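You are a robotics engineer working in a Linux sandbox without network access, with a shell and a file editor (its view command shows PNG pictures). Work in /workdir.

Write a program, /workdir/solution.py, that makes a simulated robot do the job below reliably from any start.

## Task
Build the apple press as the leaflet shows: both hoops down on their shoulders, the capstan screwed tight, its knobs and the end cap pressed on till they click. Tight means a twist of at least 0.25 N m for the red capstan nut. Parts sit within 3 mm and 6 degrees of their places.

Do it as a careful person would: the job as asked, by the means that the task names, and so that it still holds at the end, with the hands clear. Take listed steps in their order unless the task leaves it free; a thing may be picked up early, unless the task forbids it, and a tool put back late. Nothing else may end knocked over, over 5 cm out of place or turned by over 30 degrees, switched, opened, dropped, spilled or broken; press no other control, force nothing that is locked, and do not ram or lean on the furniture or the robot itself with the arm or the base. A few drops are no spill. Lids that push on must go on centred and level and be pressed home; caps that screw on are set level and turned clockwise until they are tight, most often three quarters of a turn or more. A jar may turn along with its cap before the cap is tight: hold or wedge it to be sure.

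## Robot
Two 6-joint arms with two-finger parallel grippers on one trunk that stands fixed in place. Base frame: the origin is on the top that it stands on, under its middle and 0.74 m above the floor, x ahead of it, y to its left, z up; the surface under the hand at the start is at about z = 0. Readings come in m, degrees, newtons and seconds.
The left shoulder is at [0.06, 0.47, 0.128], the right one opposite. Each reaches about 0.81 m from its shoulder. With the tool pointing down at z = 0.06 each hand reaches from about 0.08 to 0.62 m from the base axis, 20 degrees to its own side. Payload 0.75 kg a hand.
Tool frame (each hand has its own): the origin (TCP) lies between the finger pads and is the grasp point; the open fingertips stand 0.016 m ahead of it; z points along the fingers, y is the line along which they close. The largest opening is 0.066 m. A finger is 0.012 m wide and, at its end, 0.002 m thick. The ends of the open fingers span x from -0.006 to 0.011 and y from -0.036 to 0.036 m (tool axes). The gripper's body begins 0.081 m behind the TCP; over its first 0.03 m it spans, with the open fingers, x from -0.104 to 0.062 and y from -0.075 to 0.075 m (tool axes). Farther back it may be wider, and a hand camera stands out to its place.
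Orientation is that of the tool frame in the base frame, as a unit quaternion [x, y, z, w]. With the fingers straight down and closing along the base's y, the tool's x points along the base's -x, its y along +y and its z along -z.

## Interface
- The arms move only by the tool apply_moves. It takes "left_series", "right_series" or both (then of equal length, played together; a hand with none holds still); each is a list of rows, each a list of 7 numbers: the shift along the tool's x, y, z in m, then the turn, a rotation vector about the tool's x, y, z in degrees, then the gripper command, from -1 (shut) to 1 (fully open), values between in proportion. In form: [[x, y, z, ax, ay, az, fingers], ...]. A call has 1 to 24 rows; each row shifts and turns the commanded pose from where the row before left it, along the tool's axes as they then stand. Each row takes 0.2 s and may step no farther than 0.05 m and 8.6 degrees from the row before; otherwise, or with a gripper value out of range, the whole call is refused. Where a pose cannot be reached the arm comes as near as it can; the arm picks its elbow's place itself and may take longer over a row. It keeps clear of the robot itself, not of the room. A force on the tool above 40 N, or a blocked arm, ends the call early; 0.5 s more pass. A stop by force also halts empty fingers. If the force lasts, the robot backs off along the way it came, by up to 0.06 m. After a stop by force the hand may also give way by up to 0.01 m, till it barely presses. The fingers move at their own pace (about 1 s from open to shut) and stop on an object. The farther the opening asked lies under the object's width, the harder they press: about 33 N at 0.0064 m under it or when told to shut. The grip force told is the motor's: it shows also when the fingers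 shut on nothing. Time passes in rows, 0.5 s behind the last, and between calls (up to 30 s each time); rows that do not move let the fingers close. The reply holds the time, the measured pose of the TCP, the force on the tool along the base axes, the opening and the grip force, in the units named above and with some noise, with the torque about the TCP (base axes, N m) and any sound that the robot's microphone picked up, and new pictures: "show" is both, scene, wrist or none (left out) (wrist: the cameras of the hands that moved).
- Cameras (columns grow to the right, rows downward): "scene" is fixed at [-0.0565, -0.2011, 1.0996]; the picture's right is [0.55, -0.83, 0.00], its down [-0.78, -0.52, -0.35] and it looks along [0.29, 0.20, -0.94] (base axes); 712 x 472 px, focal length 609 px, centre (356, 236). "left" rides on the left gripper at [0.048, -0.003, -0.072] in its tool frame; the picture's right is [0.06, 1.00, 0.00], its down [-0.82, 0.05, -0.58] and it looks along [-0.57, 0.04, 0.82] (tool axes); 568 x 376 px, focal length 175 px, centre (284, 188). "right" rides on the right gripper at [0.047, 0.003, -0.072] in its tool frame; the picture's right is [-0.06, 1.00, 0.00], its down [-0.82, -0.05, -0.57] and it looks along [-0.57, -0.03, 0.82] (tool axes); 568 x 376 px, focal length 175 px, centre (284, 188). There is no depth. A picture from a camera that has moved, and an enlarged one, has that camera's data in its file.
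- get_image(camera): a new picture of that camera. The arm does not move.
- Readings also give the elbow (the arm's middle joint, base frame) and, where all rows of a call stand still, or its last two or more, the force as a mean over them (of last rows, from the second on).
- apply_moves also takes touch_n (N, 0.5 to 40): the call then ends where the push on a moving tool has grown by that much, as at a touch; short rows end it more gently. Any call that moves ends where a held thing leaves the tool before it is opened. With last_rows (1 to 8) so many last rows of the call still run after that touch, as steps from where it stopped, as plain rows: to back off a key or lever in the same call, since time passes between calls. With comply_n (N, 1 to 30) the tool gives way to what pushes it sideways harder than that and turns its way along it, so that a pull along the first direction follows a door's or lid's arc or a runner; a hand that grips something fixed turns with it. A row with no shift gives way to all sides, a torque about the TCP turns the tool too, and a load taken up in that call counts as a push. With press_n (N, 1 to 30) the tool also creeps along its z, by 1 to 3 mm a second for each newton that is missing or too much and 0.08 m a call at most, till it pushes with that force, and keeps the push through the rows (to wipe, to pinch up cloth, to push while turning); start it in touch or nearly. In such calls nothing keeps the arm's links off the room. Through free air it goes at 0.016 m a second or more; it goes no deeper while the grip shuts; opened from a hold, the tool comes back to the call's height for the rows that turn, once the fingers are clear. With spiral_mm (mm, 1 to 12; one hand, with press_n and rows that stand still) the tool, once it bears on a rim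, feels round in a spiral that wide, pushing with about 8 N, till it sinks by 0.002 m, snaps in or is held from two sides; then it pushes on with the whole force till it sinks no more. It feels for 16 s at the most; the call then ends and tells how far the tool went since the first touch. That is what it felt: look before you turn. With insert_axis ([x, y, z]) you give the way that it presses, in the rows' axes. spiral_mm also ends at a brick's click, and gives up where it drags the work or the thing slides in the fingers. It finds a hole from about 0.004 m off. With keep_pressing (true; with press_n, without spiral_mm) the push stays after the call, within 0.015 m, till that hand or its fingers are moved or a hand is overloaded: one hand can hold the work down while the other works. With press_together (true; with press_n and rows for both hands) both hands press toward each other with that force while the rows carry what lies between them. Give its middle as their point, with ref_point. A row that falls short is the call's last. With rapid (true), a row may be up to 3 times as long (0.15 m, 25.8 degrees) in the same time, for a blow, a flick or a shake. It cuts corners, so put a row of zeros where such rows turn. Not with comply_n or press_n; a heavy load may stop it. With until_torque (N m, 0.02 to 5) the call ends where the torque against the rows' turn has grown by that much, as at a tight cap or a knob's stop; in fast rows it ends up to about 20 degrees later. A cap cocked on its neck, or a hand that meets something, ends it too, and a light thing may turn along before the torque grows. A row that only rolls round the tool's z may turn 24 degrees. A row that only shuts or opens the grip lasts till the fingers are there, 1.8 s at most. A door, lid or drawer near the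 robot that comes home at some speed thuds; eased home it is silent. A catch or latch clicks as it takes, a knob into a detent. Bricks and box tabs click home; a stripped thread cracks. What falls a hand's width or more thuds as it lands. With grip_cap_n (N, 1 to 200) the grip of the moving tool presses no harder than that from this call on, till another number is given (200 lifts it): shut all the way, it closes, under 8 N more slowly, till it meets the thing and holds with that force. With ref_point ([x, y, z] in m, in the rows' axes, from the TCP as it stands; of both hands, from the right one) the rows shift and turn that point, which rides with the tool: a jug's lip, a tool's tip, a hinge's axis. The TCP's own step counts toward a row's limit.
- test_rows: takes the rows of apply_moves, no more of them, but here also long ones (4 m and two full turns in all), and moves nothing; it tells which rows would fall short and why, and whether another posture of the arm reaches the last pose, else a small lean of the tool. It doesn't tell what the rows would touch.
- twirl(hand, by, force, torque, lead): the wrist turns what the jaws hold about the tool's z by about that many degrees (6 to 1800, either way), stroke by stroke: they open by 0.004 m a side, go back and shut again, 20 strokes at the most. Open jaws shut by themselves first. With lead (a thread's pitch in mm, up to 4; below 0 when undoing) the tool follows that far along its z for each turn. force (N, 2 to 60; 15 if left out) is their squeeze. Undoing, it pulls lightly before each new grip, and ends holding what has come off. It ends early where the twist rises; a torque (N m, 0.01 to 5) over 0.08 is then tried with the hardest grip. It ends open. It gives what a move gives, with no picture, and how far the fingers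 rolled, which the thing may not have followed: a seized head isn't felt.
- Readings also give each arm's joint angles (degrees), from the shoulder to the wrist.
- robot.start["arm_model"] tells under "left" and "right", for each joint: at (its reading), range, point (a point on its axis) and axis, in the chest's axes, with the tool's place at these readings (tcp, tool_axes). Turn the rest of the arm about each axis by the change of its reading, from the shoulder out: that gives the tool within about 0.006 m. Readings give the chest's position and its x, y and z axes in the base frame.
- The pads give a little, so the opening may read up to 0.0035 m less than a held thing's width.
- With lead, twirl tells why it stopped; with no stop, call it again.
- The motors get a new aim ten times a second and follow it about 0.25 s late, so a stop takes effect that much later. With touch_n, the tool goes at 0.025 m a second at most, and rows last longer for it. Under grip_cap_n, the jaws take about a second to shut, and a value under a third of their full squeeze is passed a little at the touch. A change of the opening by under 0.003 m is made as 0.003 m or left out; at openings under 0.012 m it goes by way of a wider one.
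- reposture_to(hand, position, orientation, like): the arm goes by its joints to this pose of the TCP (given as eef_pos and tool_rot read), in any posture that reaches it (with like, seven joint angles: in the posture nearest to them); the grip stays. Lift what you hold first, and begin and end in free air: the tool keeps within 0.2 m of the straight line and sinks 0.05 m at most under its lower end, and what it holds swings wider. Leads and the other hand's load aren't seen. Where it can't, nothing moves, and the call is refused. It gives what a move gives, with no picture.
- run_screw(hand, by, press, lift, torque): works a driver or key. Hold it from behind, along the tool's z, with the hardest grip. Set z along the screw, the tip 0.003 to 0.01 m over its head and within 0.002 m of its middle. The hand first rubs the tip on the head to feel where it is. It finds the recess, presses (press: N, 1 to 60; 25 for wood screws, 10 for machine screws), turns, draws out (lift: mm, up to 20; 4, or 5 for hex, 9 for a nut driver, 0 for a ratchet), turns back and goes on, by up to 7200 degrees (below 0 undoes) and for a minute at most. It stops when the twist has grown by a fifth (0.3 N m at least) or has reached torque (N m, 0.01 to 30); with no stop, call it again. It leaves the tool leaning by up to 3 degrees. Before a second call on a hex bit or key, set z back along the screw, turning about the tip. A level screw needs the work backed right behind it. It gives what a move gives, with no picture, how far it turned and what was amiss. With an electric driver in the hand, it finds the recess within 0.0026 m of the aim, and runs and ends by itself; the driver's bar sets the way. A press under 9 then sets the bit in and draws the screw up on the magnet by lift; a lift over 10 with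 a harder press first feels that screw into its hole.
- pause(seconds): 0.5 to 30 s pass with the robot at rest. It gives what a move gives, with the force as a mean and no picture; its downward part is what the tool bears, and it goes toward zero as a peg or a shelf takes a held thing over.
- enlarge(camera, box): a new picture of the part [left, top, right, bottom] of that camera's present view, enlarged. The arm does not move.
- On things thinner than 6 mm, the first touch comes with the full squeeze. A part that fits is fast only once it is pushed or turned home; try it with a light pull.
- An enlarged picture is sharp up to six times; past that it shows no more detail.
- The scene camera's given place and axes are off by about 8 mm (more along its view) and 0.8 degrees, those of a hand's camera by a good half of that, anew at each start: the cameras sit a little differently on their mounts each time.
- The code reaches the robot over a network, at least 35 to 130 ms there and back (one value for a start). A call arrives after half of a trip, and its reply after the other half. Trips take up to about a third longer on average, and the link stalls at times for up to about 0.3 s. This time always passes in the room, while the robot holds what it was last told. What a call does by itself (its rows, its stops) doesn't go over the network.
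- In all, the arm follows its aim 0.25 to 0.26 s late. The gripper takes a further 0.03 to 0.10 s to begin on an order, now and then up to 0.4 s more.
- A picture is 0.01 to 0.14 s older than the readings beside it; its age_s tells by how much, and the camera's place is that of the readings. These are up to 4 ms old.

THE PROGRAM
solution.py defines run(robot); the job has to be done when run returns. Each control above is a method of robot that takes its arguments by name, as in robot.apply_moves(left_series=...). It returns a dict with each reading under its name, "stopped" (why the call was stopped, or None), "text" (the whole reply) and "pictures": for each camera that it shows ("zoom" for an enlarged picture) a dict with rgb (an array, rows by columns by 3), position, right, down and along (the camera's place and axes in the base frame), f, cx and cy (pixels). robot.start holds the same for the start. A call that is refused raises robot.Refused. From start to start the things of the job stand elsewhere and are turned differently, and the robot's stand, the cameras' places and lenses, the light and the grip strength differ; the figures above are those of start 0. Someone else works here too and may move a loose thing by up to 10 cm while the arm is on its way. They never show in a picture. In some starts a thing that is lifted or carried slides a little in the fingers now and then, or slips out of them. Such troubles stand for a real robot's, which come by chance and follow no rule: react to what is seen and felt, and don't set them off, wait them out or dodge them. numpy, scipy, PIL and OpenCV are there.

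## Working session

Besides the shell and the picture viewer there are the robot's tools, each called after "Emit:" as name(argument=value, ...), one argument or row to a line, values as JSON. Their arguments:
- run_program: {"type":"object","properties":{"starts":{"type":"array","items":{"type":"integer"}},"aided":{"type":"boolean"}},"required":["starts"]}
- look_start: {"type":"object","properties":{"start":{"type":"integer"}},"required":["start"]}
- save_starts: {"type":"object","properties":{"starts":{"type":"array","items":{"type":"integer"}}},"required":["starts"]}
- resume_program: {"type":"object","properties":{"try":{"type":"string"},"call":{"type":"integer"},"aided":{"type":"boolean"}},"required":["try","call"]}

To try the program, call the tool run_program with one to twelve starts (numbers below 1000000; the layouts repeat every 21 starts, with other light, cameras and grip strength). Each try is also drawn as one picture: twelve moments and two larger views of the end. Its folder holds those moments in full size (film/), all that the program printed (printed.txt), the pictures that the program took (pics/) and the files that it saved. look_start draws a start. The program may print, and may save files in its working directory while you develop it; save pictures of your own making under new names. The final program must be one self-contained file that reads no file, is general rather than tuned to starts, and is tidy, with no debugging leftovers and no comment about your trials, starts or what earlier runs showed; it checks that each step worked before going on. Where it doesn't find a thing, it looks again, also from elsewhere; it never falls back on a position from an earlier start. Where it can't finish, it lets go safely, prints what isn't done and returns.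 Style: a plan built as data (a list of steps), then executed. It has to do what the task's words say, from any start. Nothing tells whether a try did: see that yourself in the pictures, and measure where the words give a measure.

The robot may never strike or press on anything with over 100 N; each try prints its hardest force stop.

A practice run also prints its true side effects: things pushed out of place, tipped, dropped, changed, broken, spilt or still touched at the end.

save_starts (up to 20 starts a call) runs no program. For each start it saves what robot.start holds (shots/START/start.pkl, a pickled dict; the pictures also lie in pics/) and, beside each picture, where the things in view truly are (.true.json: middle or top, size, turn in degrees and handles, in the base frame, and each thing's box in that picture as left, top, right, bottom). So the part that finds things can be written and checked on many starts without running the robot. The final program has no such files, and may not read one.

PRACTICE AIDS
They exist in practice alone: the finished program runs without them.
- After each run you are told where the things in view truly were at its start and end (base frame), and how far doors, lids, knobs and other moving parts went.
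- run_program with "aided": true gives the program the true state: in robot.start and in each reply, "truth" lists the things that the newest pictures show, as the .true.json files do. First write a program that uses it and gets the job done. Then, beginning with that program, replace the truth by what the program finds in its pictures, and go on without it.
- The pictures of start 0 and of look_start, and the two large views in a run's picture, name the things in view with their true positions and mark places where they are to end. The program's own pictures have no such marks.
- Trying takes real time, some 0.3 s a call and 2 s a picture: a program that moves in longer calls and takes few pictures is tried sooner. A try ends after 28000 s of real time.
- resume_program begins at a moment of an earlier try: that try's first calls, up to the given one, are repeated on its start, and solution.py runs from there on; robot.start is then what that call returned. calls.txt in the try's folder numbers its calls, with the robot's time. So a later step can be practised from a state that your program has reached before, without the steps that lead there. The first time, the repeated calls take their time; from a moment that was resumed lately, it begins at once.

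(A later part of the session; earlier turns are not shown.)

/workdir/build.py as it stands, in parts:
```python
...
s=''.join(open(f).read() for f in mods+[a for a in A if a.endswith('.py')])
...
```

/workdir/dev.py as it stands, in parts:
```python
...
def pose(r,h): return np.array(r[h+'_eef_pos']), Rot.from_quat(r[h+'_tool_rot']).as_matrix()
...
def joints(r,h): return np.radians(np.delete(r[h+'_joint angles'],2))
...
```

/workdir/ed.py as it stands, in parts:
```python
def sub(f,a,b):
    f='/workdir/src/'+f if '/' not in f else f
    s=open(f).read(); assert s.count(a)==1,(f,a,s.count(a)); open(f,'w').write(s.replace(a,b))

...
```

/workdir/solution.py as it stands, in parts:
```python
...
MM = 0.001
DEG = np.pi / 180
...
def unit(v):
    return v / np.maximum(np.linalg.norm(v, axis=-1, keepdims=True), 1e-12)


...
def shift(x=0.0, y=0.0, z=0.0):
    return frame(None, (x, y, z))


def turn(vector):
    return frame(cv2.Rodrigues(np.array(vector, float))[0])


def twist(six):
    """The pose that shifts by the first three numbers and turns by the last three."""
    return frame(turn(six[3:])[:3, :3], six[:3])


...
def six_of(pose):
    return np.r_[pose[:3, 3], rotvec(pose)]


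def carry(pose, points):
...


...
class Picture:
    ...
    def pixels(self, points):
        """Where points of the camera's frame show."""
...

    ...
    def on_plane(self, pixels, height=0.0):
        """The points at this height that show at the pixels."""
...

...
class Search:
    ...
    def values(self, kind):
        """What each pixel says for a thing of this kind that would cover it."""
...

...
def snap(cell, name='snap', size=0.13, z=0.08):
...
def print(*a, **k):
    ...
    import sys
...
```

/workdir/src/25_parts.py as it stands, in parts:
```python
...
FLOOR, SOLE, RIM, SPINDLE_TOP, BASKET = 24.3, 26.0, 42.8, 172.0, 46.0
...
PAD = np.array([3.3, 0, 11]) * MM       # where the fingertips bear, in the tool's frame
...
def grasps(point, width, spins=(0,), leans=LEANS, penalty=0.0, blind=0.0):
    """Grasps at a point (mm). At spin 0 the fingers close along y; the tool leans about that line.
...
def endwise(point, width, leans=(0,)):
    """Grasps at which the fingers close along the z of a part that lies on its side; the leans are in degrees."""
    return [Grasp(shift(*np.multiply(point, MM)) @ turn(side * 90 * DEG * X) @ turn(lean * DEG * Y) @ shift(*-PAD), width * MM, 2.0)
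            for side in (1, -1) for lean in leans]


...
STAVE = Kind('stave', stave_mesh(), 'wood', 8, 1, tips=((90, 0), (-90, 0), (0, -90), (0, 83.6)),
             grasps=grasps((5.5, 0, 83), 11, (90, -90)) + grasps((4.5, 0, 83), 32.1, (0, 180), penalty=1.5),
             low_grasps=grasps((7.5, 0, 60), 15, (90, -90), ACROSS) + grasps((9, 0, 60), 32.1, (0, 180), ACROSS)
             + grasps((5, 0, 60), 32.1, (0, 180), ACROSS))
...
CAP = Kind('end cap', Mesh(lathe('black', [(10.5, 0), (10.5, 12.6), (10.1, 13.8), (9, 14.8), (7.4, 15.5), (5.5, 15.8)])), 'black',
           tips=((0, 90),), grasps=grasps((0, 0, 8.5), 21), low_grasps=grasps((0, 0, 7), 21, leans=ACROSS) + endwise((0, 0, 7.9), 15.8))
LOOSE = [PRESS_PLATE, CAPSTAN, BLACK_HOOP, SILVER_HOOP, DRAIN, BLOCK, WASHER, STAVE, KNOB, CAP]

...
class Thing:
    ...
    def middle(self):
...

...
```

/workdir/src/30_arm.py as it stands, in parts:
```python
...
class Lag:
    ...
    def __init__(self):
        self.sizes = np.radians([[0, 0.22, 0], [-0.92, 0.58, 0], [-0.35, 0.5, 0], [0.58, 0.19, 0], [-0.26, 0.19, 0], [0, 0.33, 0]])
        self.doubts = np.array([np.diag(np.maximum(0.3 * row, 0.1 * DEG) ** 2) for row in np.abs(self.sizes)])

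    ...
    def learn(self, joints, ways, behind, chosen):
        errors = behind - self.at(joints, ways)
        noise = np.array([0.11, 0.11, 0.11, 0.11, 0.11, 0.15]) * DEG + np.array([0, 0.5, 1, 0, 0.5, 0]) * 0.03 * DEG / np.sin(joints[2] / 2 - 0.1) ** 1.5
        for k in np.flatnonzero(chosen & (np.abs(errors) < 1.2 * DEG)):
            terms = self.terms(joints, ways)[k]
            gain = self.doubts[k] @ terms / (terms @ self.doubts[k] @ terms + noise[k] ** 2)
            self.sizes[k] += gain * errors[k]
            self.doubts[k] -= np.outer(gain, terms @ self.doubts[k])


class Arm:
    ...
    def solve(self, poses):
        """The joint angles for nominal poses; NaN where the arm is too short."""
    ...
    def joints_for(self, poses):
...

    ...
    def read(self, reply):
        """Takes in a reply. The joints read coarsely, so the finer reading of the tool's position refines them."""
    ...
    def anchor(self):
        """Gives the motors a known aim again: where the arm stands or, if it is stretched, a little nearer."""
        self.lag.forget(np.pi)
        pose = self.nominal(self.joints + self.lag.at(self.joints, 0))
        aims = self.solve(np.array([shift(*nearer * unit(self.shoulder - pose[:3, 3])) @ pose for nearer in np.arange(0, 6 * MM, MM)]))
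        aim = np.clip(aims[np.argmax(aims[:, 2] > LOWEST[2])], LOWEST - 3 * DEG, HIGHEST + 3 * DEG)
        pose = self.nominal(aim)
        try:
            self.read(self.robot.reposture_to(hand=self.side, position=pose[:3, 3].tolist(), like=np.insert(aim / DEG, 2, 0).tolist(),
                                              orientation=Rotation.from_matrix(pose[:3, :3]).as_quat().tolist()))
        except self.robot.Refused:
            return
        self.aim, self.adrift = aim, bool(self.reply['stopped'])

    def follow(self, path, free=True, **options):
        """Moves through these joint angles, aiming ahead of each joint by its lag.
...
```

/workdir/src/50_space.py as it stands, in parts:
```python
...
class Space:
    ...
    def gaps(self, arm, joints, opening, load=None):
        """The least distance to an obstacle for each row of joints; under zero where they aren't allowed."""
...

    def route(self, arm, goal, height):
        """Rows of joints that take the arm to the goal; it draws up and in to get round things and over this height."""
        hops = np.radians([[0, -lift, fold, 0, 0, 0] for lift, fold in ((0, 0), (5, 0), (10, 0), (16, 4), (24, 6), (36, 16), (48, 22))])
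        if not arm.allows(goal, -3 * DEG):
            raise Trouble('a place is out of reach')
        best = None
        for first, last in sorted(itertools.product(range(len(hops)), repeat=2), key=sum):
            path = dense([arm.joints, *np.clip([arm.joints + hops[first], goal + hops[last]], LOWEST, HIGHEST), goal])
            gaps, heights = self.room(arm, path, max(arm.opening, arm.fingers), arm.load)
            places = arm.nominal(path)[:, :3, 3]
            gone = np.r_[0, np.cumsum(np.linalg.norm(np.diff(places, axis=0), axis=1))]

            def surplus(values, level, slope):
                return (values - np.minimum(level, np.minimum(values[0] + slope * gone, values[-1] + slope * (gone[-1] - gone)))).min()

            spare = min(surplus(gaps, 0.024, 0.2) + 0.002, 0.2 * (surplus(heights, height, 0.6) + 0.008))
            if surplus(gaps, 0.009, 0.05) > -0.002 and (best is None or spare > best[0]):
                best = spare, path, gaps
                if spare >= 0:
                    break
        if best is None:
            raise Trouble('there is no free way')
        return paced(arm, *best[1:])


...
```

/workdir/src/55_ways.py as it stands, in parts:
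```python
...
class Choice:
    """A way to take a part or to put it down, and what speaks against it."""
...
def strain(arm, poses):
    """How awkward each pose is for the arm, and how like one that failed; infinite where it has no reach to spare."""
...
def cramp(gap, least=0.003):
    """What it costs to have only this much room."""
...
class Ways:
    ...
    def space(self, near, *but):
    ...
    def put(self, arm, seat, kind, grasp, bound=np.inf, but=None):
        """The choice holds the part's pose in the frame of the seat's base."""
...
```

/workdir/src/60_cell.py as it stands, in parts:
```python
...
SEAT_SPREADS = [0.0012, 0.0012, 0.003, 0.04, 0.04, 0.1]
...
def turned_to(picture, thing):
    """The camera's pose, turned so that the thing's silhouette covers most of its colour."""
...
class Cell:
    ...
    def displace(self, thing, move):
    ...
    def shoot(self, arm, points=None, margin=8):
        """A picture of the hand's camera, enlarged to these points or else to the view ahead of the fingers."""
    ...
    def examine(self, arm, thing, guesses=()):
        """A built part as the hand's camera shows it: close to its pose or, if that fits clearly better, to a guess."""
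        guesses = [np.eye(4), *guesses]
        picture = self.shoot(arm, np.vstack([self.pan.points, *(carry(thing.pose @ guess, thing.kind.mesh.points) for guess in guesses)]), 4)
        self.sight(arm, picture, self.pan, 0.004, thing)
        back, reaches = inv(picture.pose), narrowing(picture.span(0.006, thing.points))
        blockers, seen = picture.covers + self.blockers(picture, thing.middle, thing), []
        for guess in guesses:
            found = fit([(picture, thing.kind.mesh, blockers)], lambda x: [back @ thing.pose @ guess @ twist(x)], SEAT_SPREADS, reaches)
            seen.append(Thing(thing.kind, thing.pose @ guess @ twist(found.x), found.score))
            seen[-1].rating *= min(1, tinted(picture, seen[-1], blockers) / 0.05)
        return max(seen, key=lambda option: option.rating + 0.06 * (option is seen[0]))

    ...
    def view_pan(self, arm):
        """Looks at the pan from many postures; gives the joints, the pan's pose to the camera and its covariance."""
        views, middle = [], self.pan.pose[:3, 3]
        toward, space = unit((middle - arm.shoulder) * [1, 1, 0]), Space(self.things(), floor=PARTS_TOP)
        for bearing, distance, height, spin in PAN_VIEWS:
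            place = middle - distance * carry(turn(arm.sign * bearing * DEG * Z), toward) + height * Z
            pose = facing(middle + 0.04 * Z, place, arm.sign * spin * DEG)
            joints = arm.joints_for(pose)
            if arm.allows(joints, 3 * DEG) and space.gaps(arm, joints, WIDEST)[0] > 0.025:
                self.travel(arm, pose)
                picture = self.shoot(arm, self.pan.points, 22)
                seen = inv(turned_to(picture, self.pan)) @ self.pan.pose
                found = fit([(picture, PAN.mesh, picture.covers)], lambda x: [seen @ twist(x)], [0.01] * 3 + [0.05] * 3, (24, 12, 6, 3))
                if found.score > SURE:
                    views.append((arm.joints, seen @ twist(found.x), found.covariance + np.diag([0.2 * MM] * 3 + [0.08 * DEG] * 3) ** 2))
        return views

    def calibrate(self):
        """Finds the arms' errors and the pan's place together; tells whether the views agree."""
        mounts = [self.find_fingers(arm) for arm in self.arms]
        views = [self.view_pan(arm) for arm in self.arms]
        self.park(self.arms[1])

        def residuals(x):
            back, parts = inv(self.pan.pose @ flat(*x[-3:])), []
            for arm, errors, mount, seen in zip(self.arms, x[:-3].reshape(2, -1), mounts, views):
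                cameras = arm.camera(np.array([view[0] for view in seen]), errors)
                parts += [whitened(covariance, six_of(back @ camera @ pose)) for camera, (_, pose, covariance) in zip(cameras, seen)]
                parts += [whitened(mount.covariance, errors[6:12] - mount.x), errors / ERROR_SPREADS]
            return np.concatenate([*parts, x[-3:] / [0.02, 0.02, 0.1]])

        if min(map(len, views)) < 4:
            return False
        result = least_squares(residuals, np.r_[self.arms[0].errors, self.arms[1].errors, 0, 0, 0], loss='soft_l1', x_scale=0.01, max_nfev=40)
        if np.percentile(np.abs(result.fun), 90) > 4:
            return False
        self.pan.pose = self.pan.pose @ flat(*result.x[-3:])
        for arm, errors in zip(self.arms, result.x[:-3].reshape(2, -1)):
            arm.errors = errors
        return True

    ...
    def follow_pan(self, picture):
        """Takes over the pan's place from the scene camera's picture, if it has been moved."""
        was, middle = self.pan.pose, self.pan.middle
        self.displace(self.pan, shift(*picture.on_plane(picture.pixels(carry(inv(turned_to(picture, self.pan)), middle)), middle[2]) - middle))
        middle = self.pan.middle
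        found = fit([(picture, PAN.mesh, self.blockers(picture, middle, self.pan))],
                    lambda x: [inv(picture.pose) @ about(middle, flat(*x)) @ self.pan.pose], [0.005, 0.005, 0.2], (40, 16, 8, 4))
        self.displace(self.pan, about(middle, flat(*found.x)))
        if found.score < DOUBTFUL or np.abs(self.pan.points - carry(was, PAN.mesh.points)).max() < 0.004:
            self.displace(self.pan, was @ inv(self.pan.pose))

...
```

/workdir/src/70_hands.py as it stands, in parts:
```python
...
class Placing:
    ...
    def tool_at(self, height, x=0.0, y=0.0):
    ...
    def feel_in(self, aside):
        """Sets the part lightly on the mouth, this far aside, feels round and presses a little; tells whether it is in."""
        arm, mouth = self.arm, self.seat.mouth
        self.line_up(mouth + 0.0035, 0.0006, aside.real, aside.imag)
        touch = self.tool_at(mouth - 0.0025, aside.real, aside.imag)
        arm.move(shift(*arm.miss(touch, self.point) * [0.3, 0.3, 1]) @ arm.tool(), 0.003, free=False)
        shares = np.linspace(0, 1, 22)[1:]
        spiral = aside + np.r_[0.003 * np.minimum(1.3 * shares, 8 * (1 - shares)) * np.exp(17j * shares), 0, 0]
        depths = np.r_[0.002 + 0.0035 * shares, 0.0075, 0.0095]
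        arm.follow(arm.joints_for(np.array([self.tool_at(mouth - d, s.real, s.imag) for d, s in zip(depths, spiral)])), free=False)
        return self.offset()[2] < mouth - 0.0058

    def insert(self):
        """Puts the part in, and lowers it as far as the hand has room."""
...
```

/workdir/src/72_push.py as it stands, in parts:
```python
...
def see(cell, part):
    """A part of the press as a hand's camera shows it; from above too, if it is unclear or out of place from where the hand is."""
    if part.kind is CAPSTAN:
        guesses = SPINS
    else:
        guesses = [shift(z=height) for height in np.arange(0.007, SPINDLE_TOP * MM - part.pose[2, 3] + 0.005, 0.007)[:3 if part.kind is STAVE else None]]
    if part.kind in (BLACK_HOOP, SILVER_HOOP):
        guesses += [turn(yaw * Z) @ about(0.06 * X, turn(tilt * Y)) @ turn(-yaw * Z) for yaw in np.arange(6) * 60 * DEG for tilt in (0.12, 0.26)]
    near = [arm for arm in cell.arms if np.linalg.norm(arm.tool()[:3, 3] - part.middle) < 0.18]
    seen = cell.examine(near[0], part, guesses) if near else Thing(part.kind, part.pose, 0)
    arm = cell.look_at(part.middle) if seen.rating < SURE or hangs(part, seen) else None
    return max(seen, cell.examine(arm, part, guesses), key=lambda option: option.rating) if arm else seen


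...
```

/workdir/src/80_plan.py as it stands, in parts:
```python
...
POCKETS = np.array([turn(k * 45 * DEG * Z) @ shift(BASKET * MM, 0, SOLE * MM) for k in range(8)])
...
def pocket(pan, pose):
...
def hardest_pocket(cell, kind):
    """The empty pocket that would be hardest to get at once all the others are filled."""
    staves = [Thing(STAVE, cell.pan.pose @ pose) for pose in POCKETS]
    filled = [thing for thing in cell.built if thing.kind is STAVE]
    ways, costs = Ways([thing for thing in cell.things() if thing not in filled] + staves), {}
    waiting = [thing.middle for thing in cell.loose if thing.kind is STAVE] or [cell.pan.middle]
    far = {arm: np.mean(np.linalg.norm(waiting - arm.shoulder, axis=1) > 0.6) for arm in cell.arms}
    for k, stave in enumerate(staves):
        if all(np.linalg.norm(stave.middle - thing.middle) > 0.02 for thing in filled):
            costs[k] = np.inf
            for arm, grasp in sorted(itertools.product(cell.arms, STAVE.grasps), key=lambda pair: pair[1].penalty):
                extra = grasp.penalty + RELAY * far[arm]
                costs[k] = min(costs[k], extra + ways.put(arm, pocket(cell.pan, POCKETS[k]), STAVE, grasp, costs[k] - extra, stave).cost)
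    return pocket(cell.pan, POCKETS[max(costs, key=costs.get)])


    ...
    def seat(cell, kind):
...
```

```bash
cd /workdir; cat src/55_ways.py; awk 'length>130{print FILENAME":"FNR": "length}' src/*.py
```

```text
# ---------------------------------------------------------------- choosing arms and grasps

HOVER, LIFT = 0.045, 0.035      # how far back the hand looks before a grasp, and how far it lifts after it
APPROACH, RELEASE = 0.014, 0.009        # how much wider than the part the fingers stand
RELAY = 6.0     # what it costs to put a part down on its way and take it anew


@dataclass
class Seat:
    """Where a part is to go: any of the poses, given in the frame of the base."""
    base: Thing
    poses: np.ndarray
    mouth: float            # how high above its place the part begins to go in
    drop: float = 0.0       # how far it may slide home by itself
    clear: float = 0.01     # how far above the mouth it is lined up
    doors: tuple = ((0, 0, 0),)     # where, from there, it may come from
    yielding: tuple = ()    # things that give way to a finger

    @property
    def entry(self):
        return self.mouth + self.clear


@dataclass
class Choice:
    """A way to take a part or to put it down, and what speaks against it."""
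    cost: float = np.inf
    pose: np.ndarray = None
    drop: float = 0.0
    door: tuple = None
    thing: Thing = None
    hold: tuple = None
    seat: Seat = None

    def __lt__(self, other):
        return self.cost < other.cost


def strain(arm, poses):
    """How awkward each pose is for the arm, and how like one that failed; infinite where it has no reach to spare."""
    joints = arm.joints_for(poses.reshape(-1, 4, 4))
    _, lift, elbow, roll, wrist, spin = joints.T / DEG
    cost = ((np.maximum(50 - elbow, 0) / 16) ** 2 + (np.maximum(40 - wrist, 0) / 20) ** 2 + (np.maximum(wrist - 105, 0) / 12) ** 2
            + (roll / 110) ** 2 + (spin / 170) ** 4 + (np.maximum(lift - 50, 0) / 12) ** 2)
    for failure in arm.failures:
        cost += 2.5 * np.exp(-(((poses.reshape(-1, 4, 4) - failure) / [0.6, 0.6, 0.6, 0.08]) ** 2).sum((1, 2)))
    return np.where(arm.allows(joints, 3 * DEG) & (elbow > 28), cost, np.inf).reshape(poses.shape[:-2])


def handy(tools):
    """Whether the fingers point downward and close along a level line."""
    return (np.abs(tools[..., 2, 1]) < 0.2) & (tools[..., 2, 2] < -0.3)


def cramp(gap, least=0.003):
    """What it costs to have only this much room."""
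    return np.inf if gap < least else 2 * max(0, 1 - (gap - least) / 0.008) ** 2


def cheapest(costs, finish, bound=np.inf):
    """The best of the choices that finish gives; it only adds to their costs, so the dear ones needn't be tried."""
    best = Choice()
    for index in np.argsort(costs):
        if costs[index] >= min(best.cost, bound):
            break
        best = min(best, finish(index))
    return best


def backed(pose, distances):
    return np.array([pose @ shift(z=-distance) for distance in distances])


def raised(pose, heights):
    return np.array([shift(z=height) @ pose for height in heights])


class Ways:
    """Finds how a part can be taken from among the things, and how it can be put down among them."""

    def __init__(self, things, brush=0.0):
        self.things, self.spaces = things, {}
        self.brush = brush      # how much closer than usual the fingers may come to what lies round a part

    def space(self, near, *but):
        key = (*np.round(near[:2], 1), *but)
        if key not in self.spaces:
            self.spaces[key] = Space([thing for thing in self.things if thing not in but and (
                thing.kind is STAND or np.linalg.norm(thing.middle - near) < 0.35 + thing.kind.mesh.radius)])
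        return self.spaces[key]

    def take(self, arm, thing, grasp, bound=np.inf):
        """The choice holds the thing's pose that the grasp belongs to."""
        poses = thing.pose @ thing.kind.twins
        tools = poses @ grasp.pose
        if not handy(tools).any():
            return Choice()
        costs = np.maximum(strain(arm, tools), strain(arm, shift(z=LIFT) @ tools)) + np.where(handy(tools), 0, np.inf)
        opening = min(grasp.width + APPROACH, WIDEST)

        def finish(index):
            joints = arm.joints_for(backed(tools[index], np.linspace(0, HOVER, 4)))
            gaps = self.space(thing.middle, thing).gaps(arm, joints, opening)
            if thing not in self.spaces:
                self.spaces[thing] = Space([thing], floor=-1)
            own = self.spaces[thing].gaps(arm, joints[:2], opening).min()
            return Choice(costs[index] + cramp(gaps.min() + self.brush) + cramp(gaps[-1], 0.009) + cramp(own + 0.008, 0.01), poses[index])

        return cheapest(costs, finish, bound)

    def put(self, arm, seat, kind, grasp, bound=np.inf, but=None):
        """The choice holds the part's pose in the frame of the seat's base."""
        tools = seat.base.pose @ seat.poses @ grasp.pose
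        costs = np.maximum(strain(arm, shift(z=seat.drop) @ tools), strain(arm, shift(z=seat.entry) @ tools))
        opening, load = min(grasp.width + RELEASE, WIDEST), Thing(kind, inv(grasp.pose))
        heights = np.unique(np.r_[np.arange(0, seat.entry, 0.008), seat.drop, seat.entry])

        def finish(index):
            space = self.space(tools[index][:3, 3], but, *seat.yielding)
            gaps = space.gaps(arm, arm.joints_for(raised(tools[index], heights)), opening)
            gaps, best = np.minimum.accumulate(gaps[::-1])[::-1], Choice()
            for height, gap in zip(heights[heights <= seat.drop], gaps):
                cost = costs[index] + cramp(gap) + height / 0.04
                if cost < best.cost:
                    away = backed(shift(z=height) @ tools[index], (0.01, 0.025, HOVER))
                    best = min(best, Choice(cost + cramp(space.gaps(arm, arm.joints_for(away), opening).min()), seat.poses[index], height))
            entry = shift(z=seat.entry) @ tools[index]
            for door in seat.doors if best.pose is not None else ():
                offset = (seat.base.pose @ best.pose)[:3, :3] @ door
                poses = np.array([shift(*offset * share) @ entry for share in (1, 0.5)])
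                if strain(arm, poses[0]) < np.inf and (space.gaps(arm, arm.joints_for(poses), grasp.width, load) > [0.008, 0.002]).all():
                    return replace(best, door=door)
            return Choice()

        return cheapest(costs, finish, bound)


def bench_stops(things, kind):
    """Poses of a part on free spots of the bench, and what each costs for want of room or of a firm stand."""
    spots = np.array([(x, y) for x in np.arange(0.06, 0.5, 0.015) for y in np.arange(-0.36, 0.37, 0.015)])
    points = np.vstack([carry(thing.pose, thing.kind.skin) for thing in things])
    room = cKDTree(points[points[:, 2] < PARTS_TOP, :2]).query(spots)[0]
    stops, costs, taken = [], [], np.zeros(len(spots), bool)
    for index in np.argsort(0.1 * np.abs(spots[:, 1]) - np.minimum(room, 0.1)):
        for rest in () if taken[index] else kind.rests:
            upright = rest[2, 2] > 0.9
            spare = room[index] - np.linalg.norm(carry(rest, kind.mesh.points)[:, :2], axis=1).max()
            for yaw in np.arange(0, 360 / kind.turns if upright else 360, 30) * DEG if spare > 0.015 else ():
                stops.append(flat(*spots[index], yaw) @ rest)
                costs.append(max(0, 2 - spare / 0.025) + 1.5 * (not upright))
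        if not taken[index]:
            taken |= np.linalg.norm(spots - spots[index], axis=1) < 0.08
    return np.array(stops), np.array(costs)


def bench_strains(arm, kind, grasp, stops):
    """What it costs to have a part at each stop with this grasp, as far as the arm and the bench decide that."""
    tools = stops[:, None] @ kind.twins @ grasp.pose
    spheres = hand_spheres(round(min(grasp.width + APPROACH, WIDEST), 3))
    fits = handy(tools)
    fits[fits] = (tools[fits][:, 2, :3] @ spheres[:, :3].T + tools[fits][:, 2, 3:] - spheres[:, 3]).min(1) > 0.001
    strains = np.full(fits.shape, np.inf)
    if fits.any():
        strains[fits] = np.maximum(strain(arm, tools[fits]), strain(arm, shift(z=LIFT) @ tools[fits]))
    return strains.min(1)


class Journey:
    """How one of some like parts gets to a seat: in one go, or by stops on the bench at which a hand takes it anew."""

    def __init__(self, ways, arms, parts, seat):
        self.ways, self.parts, self.kind = ways, parts, parts[0].kind
        self.holds = list(itertools.product(arms, self.kind.grasps + self.kind.low_grasps * any(not part.upright for part in parts)))
        self.penalties = np.array([grasp.penalty for _, grasp in self.holds])
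        but = parts[0] if len(parts) == 1 else None
        self.direct = self.penalties + [self.ways.put(arm, seat, self.kind, grasp, but=but).cost for arm, grasp in self.holds]

    def pick(self, parts, onward):
        """The cheapest way to take one of the parts, given what the rest of the way costs with each hold."""
        def finish(index):
            best = Choice()
            for part in parts:
                best = min(best, replace(self.ways.take(self.holds[index][0], part, self.holds[index][1], best.cost), thing=part))
            return replace(best, cost=best.cost + onward[index], hold=self.holds[index])

        return cheapest(onward, finish)

    def first_pick(self):
        best = self.pick(self.parts, self.direct)
        return best if best.cost < RELAY + self.direct.min() + 2 else min(best, self.pick(self.parts, self.onward))

    def stops(self):
        return bench_stops(self.ways.things, self.kind)

    def at_stops(self, arm, grasp):
        return bench_strains(arm, self.kind, grasp, self.stops[0]) + self.stops[1]

    def table(self):
        return np.stack([self.at_stops(*hold) for hold in self.holds], 1)

    def onward(self):
        """What the way to the seat costs with each hold, by up to two stops."""
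        costs = self.direct
        for _ in range(2):
            from_stops = (self.table + costs).min(1, keepdims=True)
            costs = np.minimum(costs, (self.table + from_stops).min(0) + RELAY + self.penalties)
        return costs

    def stop(self, arm, grasp, bench):
        """The best seat on the bench for the part as the hand now holds it."""
        def finish(index):
            seat = Seat(bench, self.stops[0][index] @ self.kind.twins, 0, clear=0.02)
            cost = self.ways.put(arm, seat, self.kind, grasp).cost + 2 * self.stops[1][index]
            if cost < np.inf:
                cost += self.pick([Thing(self.kind, self.stops[0][index])], self.onward).cost
            return Choice(cost, seat=seat)

        costs = self.at_stops(arm, grasp) + (self.table + self.onward).min(1)
        costs[np.argsort(costs)[60:]] = np.inf
        return cheapest(costs, finish)
src/25_parts.py:109: 132
src/25_parts.py:164: 136
src/30_arm.py:26: 131
src/30_arm.py:48: 153
src/30_arm.py:177: 135
src/30_arm.py:181: 134
src/50_space.py:66: 136
src/50_space.py:77: 135
src/55_ways.py:109: 138
src/55_ways.py:128: 139
src/55_ways.py:133: 137
src/55_ways.py:175: 133
src/60_cell.py:154: 141
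src/60_cell.py:159: 136
src/60_cell.py:216: 136
src/60_cell.py:218: 137
src/60_cell.py:231: 133
src/60_cell.py:237: 142
src/60_cell.py:269: 143
src/70_hands.py:206: 131
src/72_push.py:52: 131
src/72_push.py:56: 153
src/72_push.py:58: 145
src/80_plan.py:25: 137
```

```bash
cd /workdir; python3 build.py; cp solution.py /tmp/before.py; cat > /tmp/e.py <<'EOF'
import sys; sys.path.insert(0,'/workdir')
from ed import *
sub('25_parts.py','''@ turn(lean * DEG * Y) @ shift(*-PAD), width * MM, 2.0)
            for side''','''@ turn(lean * DEG * Y) @ shift(*-PAD),
                  width * MM, 2.0)
            for side''')
sub('25_parts.py','''grasps=grasps((0, 0, 8.5), 21), low_grasps''','''grasps=grasps((0, 0, 8.5), 21),
           low_grasps''')
sub('30_arm.py','''[-0.35, 0.5, 0], [0.58, 0.19, 0], [-0.26''','''[-0.35, 0.5, 0],
                                 [0.58, 0.19, 0], [-0.26''')
sub('30_arm.py','''        noise = np.array([0.11, 0.11, 0.11, 0.11, 0.11, 0.15]) * DEG + np.array([0, 0.5, 1, 0, 0.5, 0]) * 0.03 * DEG / np.sin(joints[2] / 2 - 0.1) ** 1.5
''','''        stretched = np.array([0, 0.5, 1, 0, 0.5, 0]) * 0.03 * DEG / np.sin(joints[2] / 2 - 0.1) ** 1.5
        noise = np.array([0.11, 0.11, 0.11, 0.11, 0.11, 0.15]) * DEG + stretched
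''')
sub('30_arm.py','''        aims = self.solve(np.array([shift(*nearer * unit(self.shoulder - pose[:3, 3])) @ pose for nearer in np.arange(0, 6 * MM, MM)]))
''','''        inward = unit(self.shoulder - pose[:3, 3])
        aims = self.solve(np.array([shift(*nearer * inward) @ pose for nearer in np.arange(0, 6 * MM, MM)]))
''')
sub('30_arm.py','''position=pose[:3, 3].tolist(), like=np.insert(aim / DEG, 2, 0).tolist(),
                                              orientation=Rotation.from_matrix(pose[:3, :3]).as_quat().tolist()))''','''position=pose[:3, 3].tolist(),
                                              orientation=Rotation.from_matrix(pose[:3, :3]).as_quat().tolist(),
                                              like=np.insert(aim / DEG, 2, 0).tolist()))''')
sub('50_space.py','''        hops = np.radians([[0, -lift, fold, 0, 0, 0] for lift, fold in ((0, 0), (5, 0), (10, 0), (16, 4), (24, 6), (36, 16), (48, 22))])
''','''        hops = np.radians([[0, -lift, fold, 0, 0, 0]
                           for lift, fold in ((0, 0), (5, 0), (10, 0), (16, 4), (24, 6), (36, 16), (48, 22))])
''')
sub('50_space.py','''                return (values - np.minimum(level, np.minimum(values[0] + slope * gone, values[-1] + slope * (gone[-1] - gone)))).min()
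''','''                ramps = np.minimum(values[0] + slope * gone, values[-1] + slope * (gone[-1] - gone))
                return (values - np.minimum(level, ramps)).min()
''')
sub('55_ways.py','''            return Choice(costs[index] + cramp(gaps.min() + self.brush) + cramp(gaps[-1], 0.009) + cramp(own + 0.008, 0.01), poses[index])
''','''            cost = costs[index] + cramp(gaps.min() + self.brush) + cramp(gaps[-1], 0.009) + cramp(own + 0.008, 0.01)
            return Choice(cost, poses[index])
''')
sub('55_ways.py','''                    best = min(best, Choice(cost + cramp(space.gaps(arm, arm.joints_for(away), opening).min()), seat.poses[index], height))
''','''                    cost += cramp(space.gaps(arm, arm.joints_for(away), opening).min())
                    best = min(best, Choice(cost, seat.poses[index], height))
''')
sub('55_ways.py','''                if strain(arm, poses[0]) < np.inf and (space.gaps(arm, arm.joints_for(poses), grasp.width, load) > [0.008, 0.002]).all():
                    return replace(best, door=door)
''','''                if strain(arm, poses[0]) < np.inf:
                    if (space.gaps(arm, arm.joints_for(poses), grasp.width, load) > [0.008, 0.002]).all():
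                        return replace(best, door=door)
''')
sub('55_ways.py','''        self.holds = list(itertools.product(arms, self.kind.grasps + self.kind.low_grasps * any(not part.upright for part in parts)))
''','''        lying = any(not part.upright for part in parts)
        self.holds = list(itertools.product(arms, self.kind.grasps + self.kind.low_grasps * lying))
''')
sub('60_cell.py','''        picture = self.shoot(arm, np.vstack([self.pan.points, *(carry(thing.pose @ guess, thing.kind.mesh.points) for guess in guesses)]), 4)
''','''        points = [carry(thing.pose @ guess, thing.kind.mesh.points) for guess in guesses]
        picture = self.shoot(arm, np.vstack([self.pan.points, *points]), 4)
''')
sub('60_cell.py','''lambda x: [back @ thing.pose @ guess @ twist(x)], SEAT_SPREADS, reaches)''','''lambda x: [back @ thing.pose @ guess @ twist(x)],
                        SEAT_SPREADS, reaches)''')
sub('60_cell.py','''lambda x: [seen @ twist(x)], [0.01] * 3 + [0.05] * 3, (24, 12, 6, 3))''','''lambda x: [seen @ twist(x)],
                            [0.01] * 3 + [0.05] * 3, (24, 12, 6, 3))''')
sub('60_cell.py','''                    views.append((arm.joints, seen @ twist(found.x), found.covariance + np.diag([0.2 * MM] * 3 + [0.08 * DEG] * 3) ** 2))
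''','''                    covariance = found.covariance + np.diag([0.2 * MM] * 3 + [0.08 * DEG] * 3) ** 2
                    views.append((arm.joints, seen @ twist(found.x), covariance))
''')
sub('60_cell.py','''six_of(back @ camera @ pose)) for camera,''','''six_of(back @ camera @ pose))
                          for camera,''')
sub('60_cell.py','''        result = least_squares(residuals, np.r_[self.arms[0].errors, self.arms[1].errors, 0, 0, 0], loss='soft_l1', x_scale=0.01, max_nfev=40)
''','''        guess = np.r_[self.arms[0].errors, self.arms[1].errors, 0, 0, 0]
        result = least_squares(residuals, guess, loss='soft_l1', x_scale=0.01, max_nfev=40)
''')
sub('60_cell.py','''        self.displace(self.pan, shift(*picture.on_plane(picture.pixels(carry(inv(turned_to(picture, self.pan)), middle)), middle[2]) - middle))
''','''        pixel = picture.pixels(carry(inv(turned_to(picture, self.pan)), middle))
        self.displace(self.pan, shift(*picture.on_plane(pixel, middle[2]) - middle))
''')
sub('70_hands.py','''        arm.follow(arm.joints_for(np.array([self.tool_at(mouth - d, s.real, s.imag) for d, s in zip(depths, spiral)])), free=False)
''','''        poses = np.array([self.tool_at(mouth - depth, spot.real, spot.imag) for depth, spot in zip(depths, spiral)])
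        arm.follow(arm.joints_for(poses), free=False)
''')
sub('72_push.py','''"""A part of the press as a hand's camera shows it; from above too, if it is unclear or out of place from where the hand is."""''','''"""A built part as a hand's camera shows it: from where the hand is and, if that leaves doubt, from above."""''')
sub('72_push.py','''        guesses = [shift(z=height) for height in np.arange(0.007, SPINDLE_TOP * MM - part.pose[2, 3] + 0.005, 0.007)[:3 if part.kind is STAVE else None]]
''','''        heights = np.arange(0.007, SPINDLE_TOP * MM - part.pose[2, 3] + 0.005, 0.007)
        guesses = [shift(z=height) for height in (heights[:3] if part.kind is STAVE else heights)]
''')
sub('72_push.py','''@ turn(-yaw * Z) for yaw in np.arange(6)''','''@ turn(-yaw * Z)
                    for yaw in np.arange(6)''')
sub('80_plan.py','''                costs[k] = min(costs[k], extra + ways.put(arm, pocket(cell.pan, POCKETS[k]), STAVE, grasp, costs[k] - extra, stave).cost)
''','''                way = ways.put(arm, pocket(cell.pan, POCKETS[k]), STAVE, grasp, costs[k] - extra, stave)
                costs[k] = min(costs[k], extra + way.cost)
''')
EOF
python3 /tmp/e.py; python3 build.py; python3 lint.py; awk 'length>130{print FILENAME":"FNR": "length}' src/*.py; wc solution.py; diff <(python3 -c "import ast;print(ast.unparse(ast.parse(open('/tmp/before.py').read())))") <(python3 -c "import ast;print(ast.unparse(ast.parse(open('solution.py').read())))") | grep '^>' | cut -c1-150
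```

```text
unused local hardest_pocket kind
2262 lines; longest [129, 129, 129, 129, 130, 130, 130, 130] 0
  2261  13911 113932 solution.py
>         stretched = np.array([0, 0.5, 1, 0, 0.5, 0]) * 0.03 * DEG / np.sin(joints[2] / 2 - 0.1) ** 1.5
>         noise = np.array([0.11, 0.11, 0.11, 0.11, 0.11, 0.15]) * DEG + stretched
>         inward = unit(self.shoulder - pose[:3, 3])
>         aims = self.solve(np.array([shift(*nearer * inward) @ pose for nearer in np.arange(0, 6 * MM, MM)]))
>             self.read(self.robot.reposture_to(hand=self.side, position=pose[:3, 3].tolist(), orientation=Rotation.from_matrix(pose[:3, :3]).as_quat(
>                 ramps = np.minimum(values[0] + slope * gone, values[-1] + slope * (gone[-1] - gone))
>                 return (values - np.minimum(level, ramps)).min()
>             cost = costs[index] + cramp(gaps.min() + self.brush) + cramp(gaps[-1], 0.009) + cramp(own + 0.008, 0.01)
>             return Choice(cost, poses[index])
>                     cost += cramp(space.gaps(arm, arm.joints_for(away), opening).min())
>                     best = min(best, Choice(cost, seat.poses[index], height))
>                 if strain(arm, poses[0]) < np.inf:
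>                     if (space.gaps(arm, arm.joints_for(poses), grasp.width, load) > [0.008, 0.002]).all():
>                         return replace(best, door=door)
>         lying = any((not part.upright for part in parts))
>         self.holds = list(itertools.product(arms, self.kind.grasps + self.kind.low_grasps * lying))
>         points = [carry(thing.pose @ guess, thing.kind.mesh.points) for guess in guesses]
>         picture = self.shoot(arm, np.vstack([self.pan.points, *points]), 4)
>                     covariance = found.covariance + np.diag([0.2 * MM] * 3 + [0.08 * DEG] * 3) ** 2
>                     views.append((arm.joints, seen @ twist(found.x), covariance))
>         guess = np.r_[self.arms[0].errors, self.arms[1].errors, 0, 0, 0]
>         result = least_squares(residuals, guess, loss='soft_l1', x_scale=0.01, max_nfev=40)
>         pixel = picture.pixels(carry(inv(turned_to(picture, self.pan)), middle))
>         self.displace(self.pan, shift(*picture.on_plane(pixel, middle[2]) - middle))
>         poses = np.array([self.tool_at(mouth - depth, spot.real, spot.imag) for depth, spot in zip(depths, spiral)])
>         arm.follow(arm.joints_for(poses), free=False)
>     """A built part as a hand's camera shows it: from where the hand is and, if that leaves doubt, from above."""
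>         heights = np.arange(0.007, SPINDLE_TOP * MM - part.pose[2, 3] + 0.005, 0.007)
>         guesses = [shift(z=height) for height in (heights[:3] if part.kind is STAVE else heights)]
>                 way = ways.put(arm, pocket(cell.pan, POCKETS[k]), STAVE, grasp, costs[k] - extra, stave)
>                 costs[k] = min(costs[k], extra + way.cost)
```

```bash
cd /workdir; cp -r src old/src_041; cp solution.py old/final_041.py; python3 - <<'EOF'
import glob,cv2,numpy as np
ims=[]
for d in sorted(glob.glob('runs/040_start*')):
    f=sorted(glob.glob(d+'/dbg/*snap.jpg'))[-1]
    im=cv2.imread(f); h,w=im.shape[:2]; im=im[:,w//6:w-w//6]; im=cv2.resize(im,(400,400),interpolation=cv2.INTER_AREA)
    cv2.putText(im,d[-7:],(4,16),0,.6,(0,255,255),2); ims.append(im)
cv2.imwrite('/tmp/m040.png',np.vstack([np.hstack(ims[i:i+4]) for i in range(0,12,4)]))
EOF
ls runs/040_start37 | head -30; ls runs/040_start37/film
```

```text
calls.txt
dbg
film
film.png
kp.txt
log.txt
pics
printed.txt
rec
solution.py
state_0105.pkl
state_0131.pkl
state_0155.pkl
state_0186.pkl
state_0213.pkl
state_0241.pkl
state_0276.pkl
state_0302.pkl
state_0325.pkl
state_0376.pkl
state_0408.pkl
state_0438.pkl
state_0465.pkl
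state_0493.pkl
state_0519.pkl
state_0544.pkl
state_0742.pkl
state_0795.pkl
state_0848.pkl
state_0901.pkl
00_0s.png
01_67s.png
02_121s.png
03_266s.png
04_416s.png
05_682s.png
06_844s.png
07_1161s.png
08_1347s.png
09_1551s.png
10_1687s.png
11_1754s.png
```

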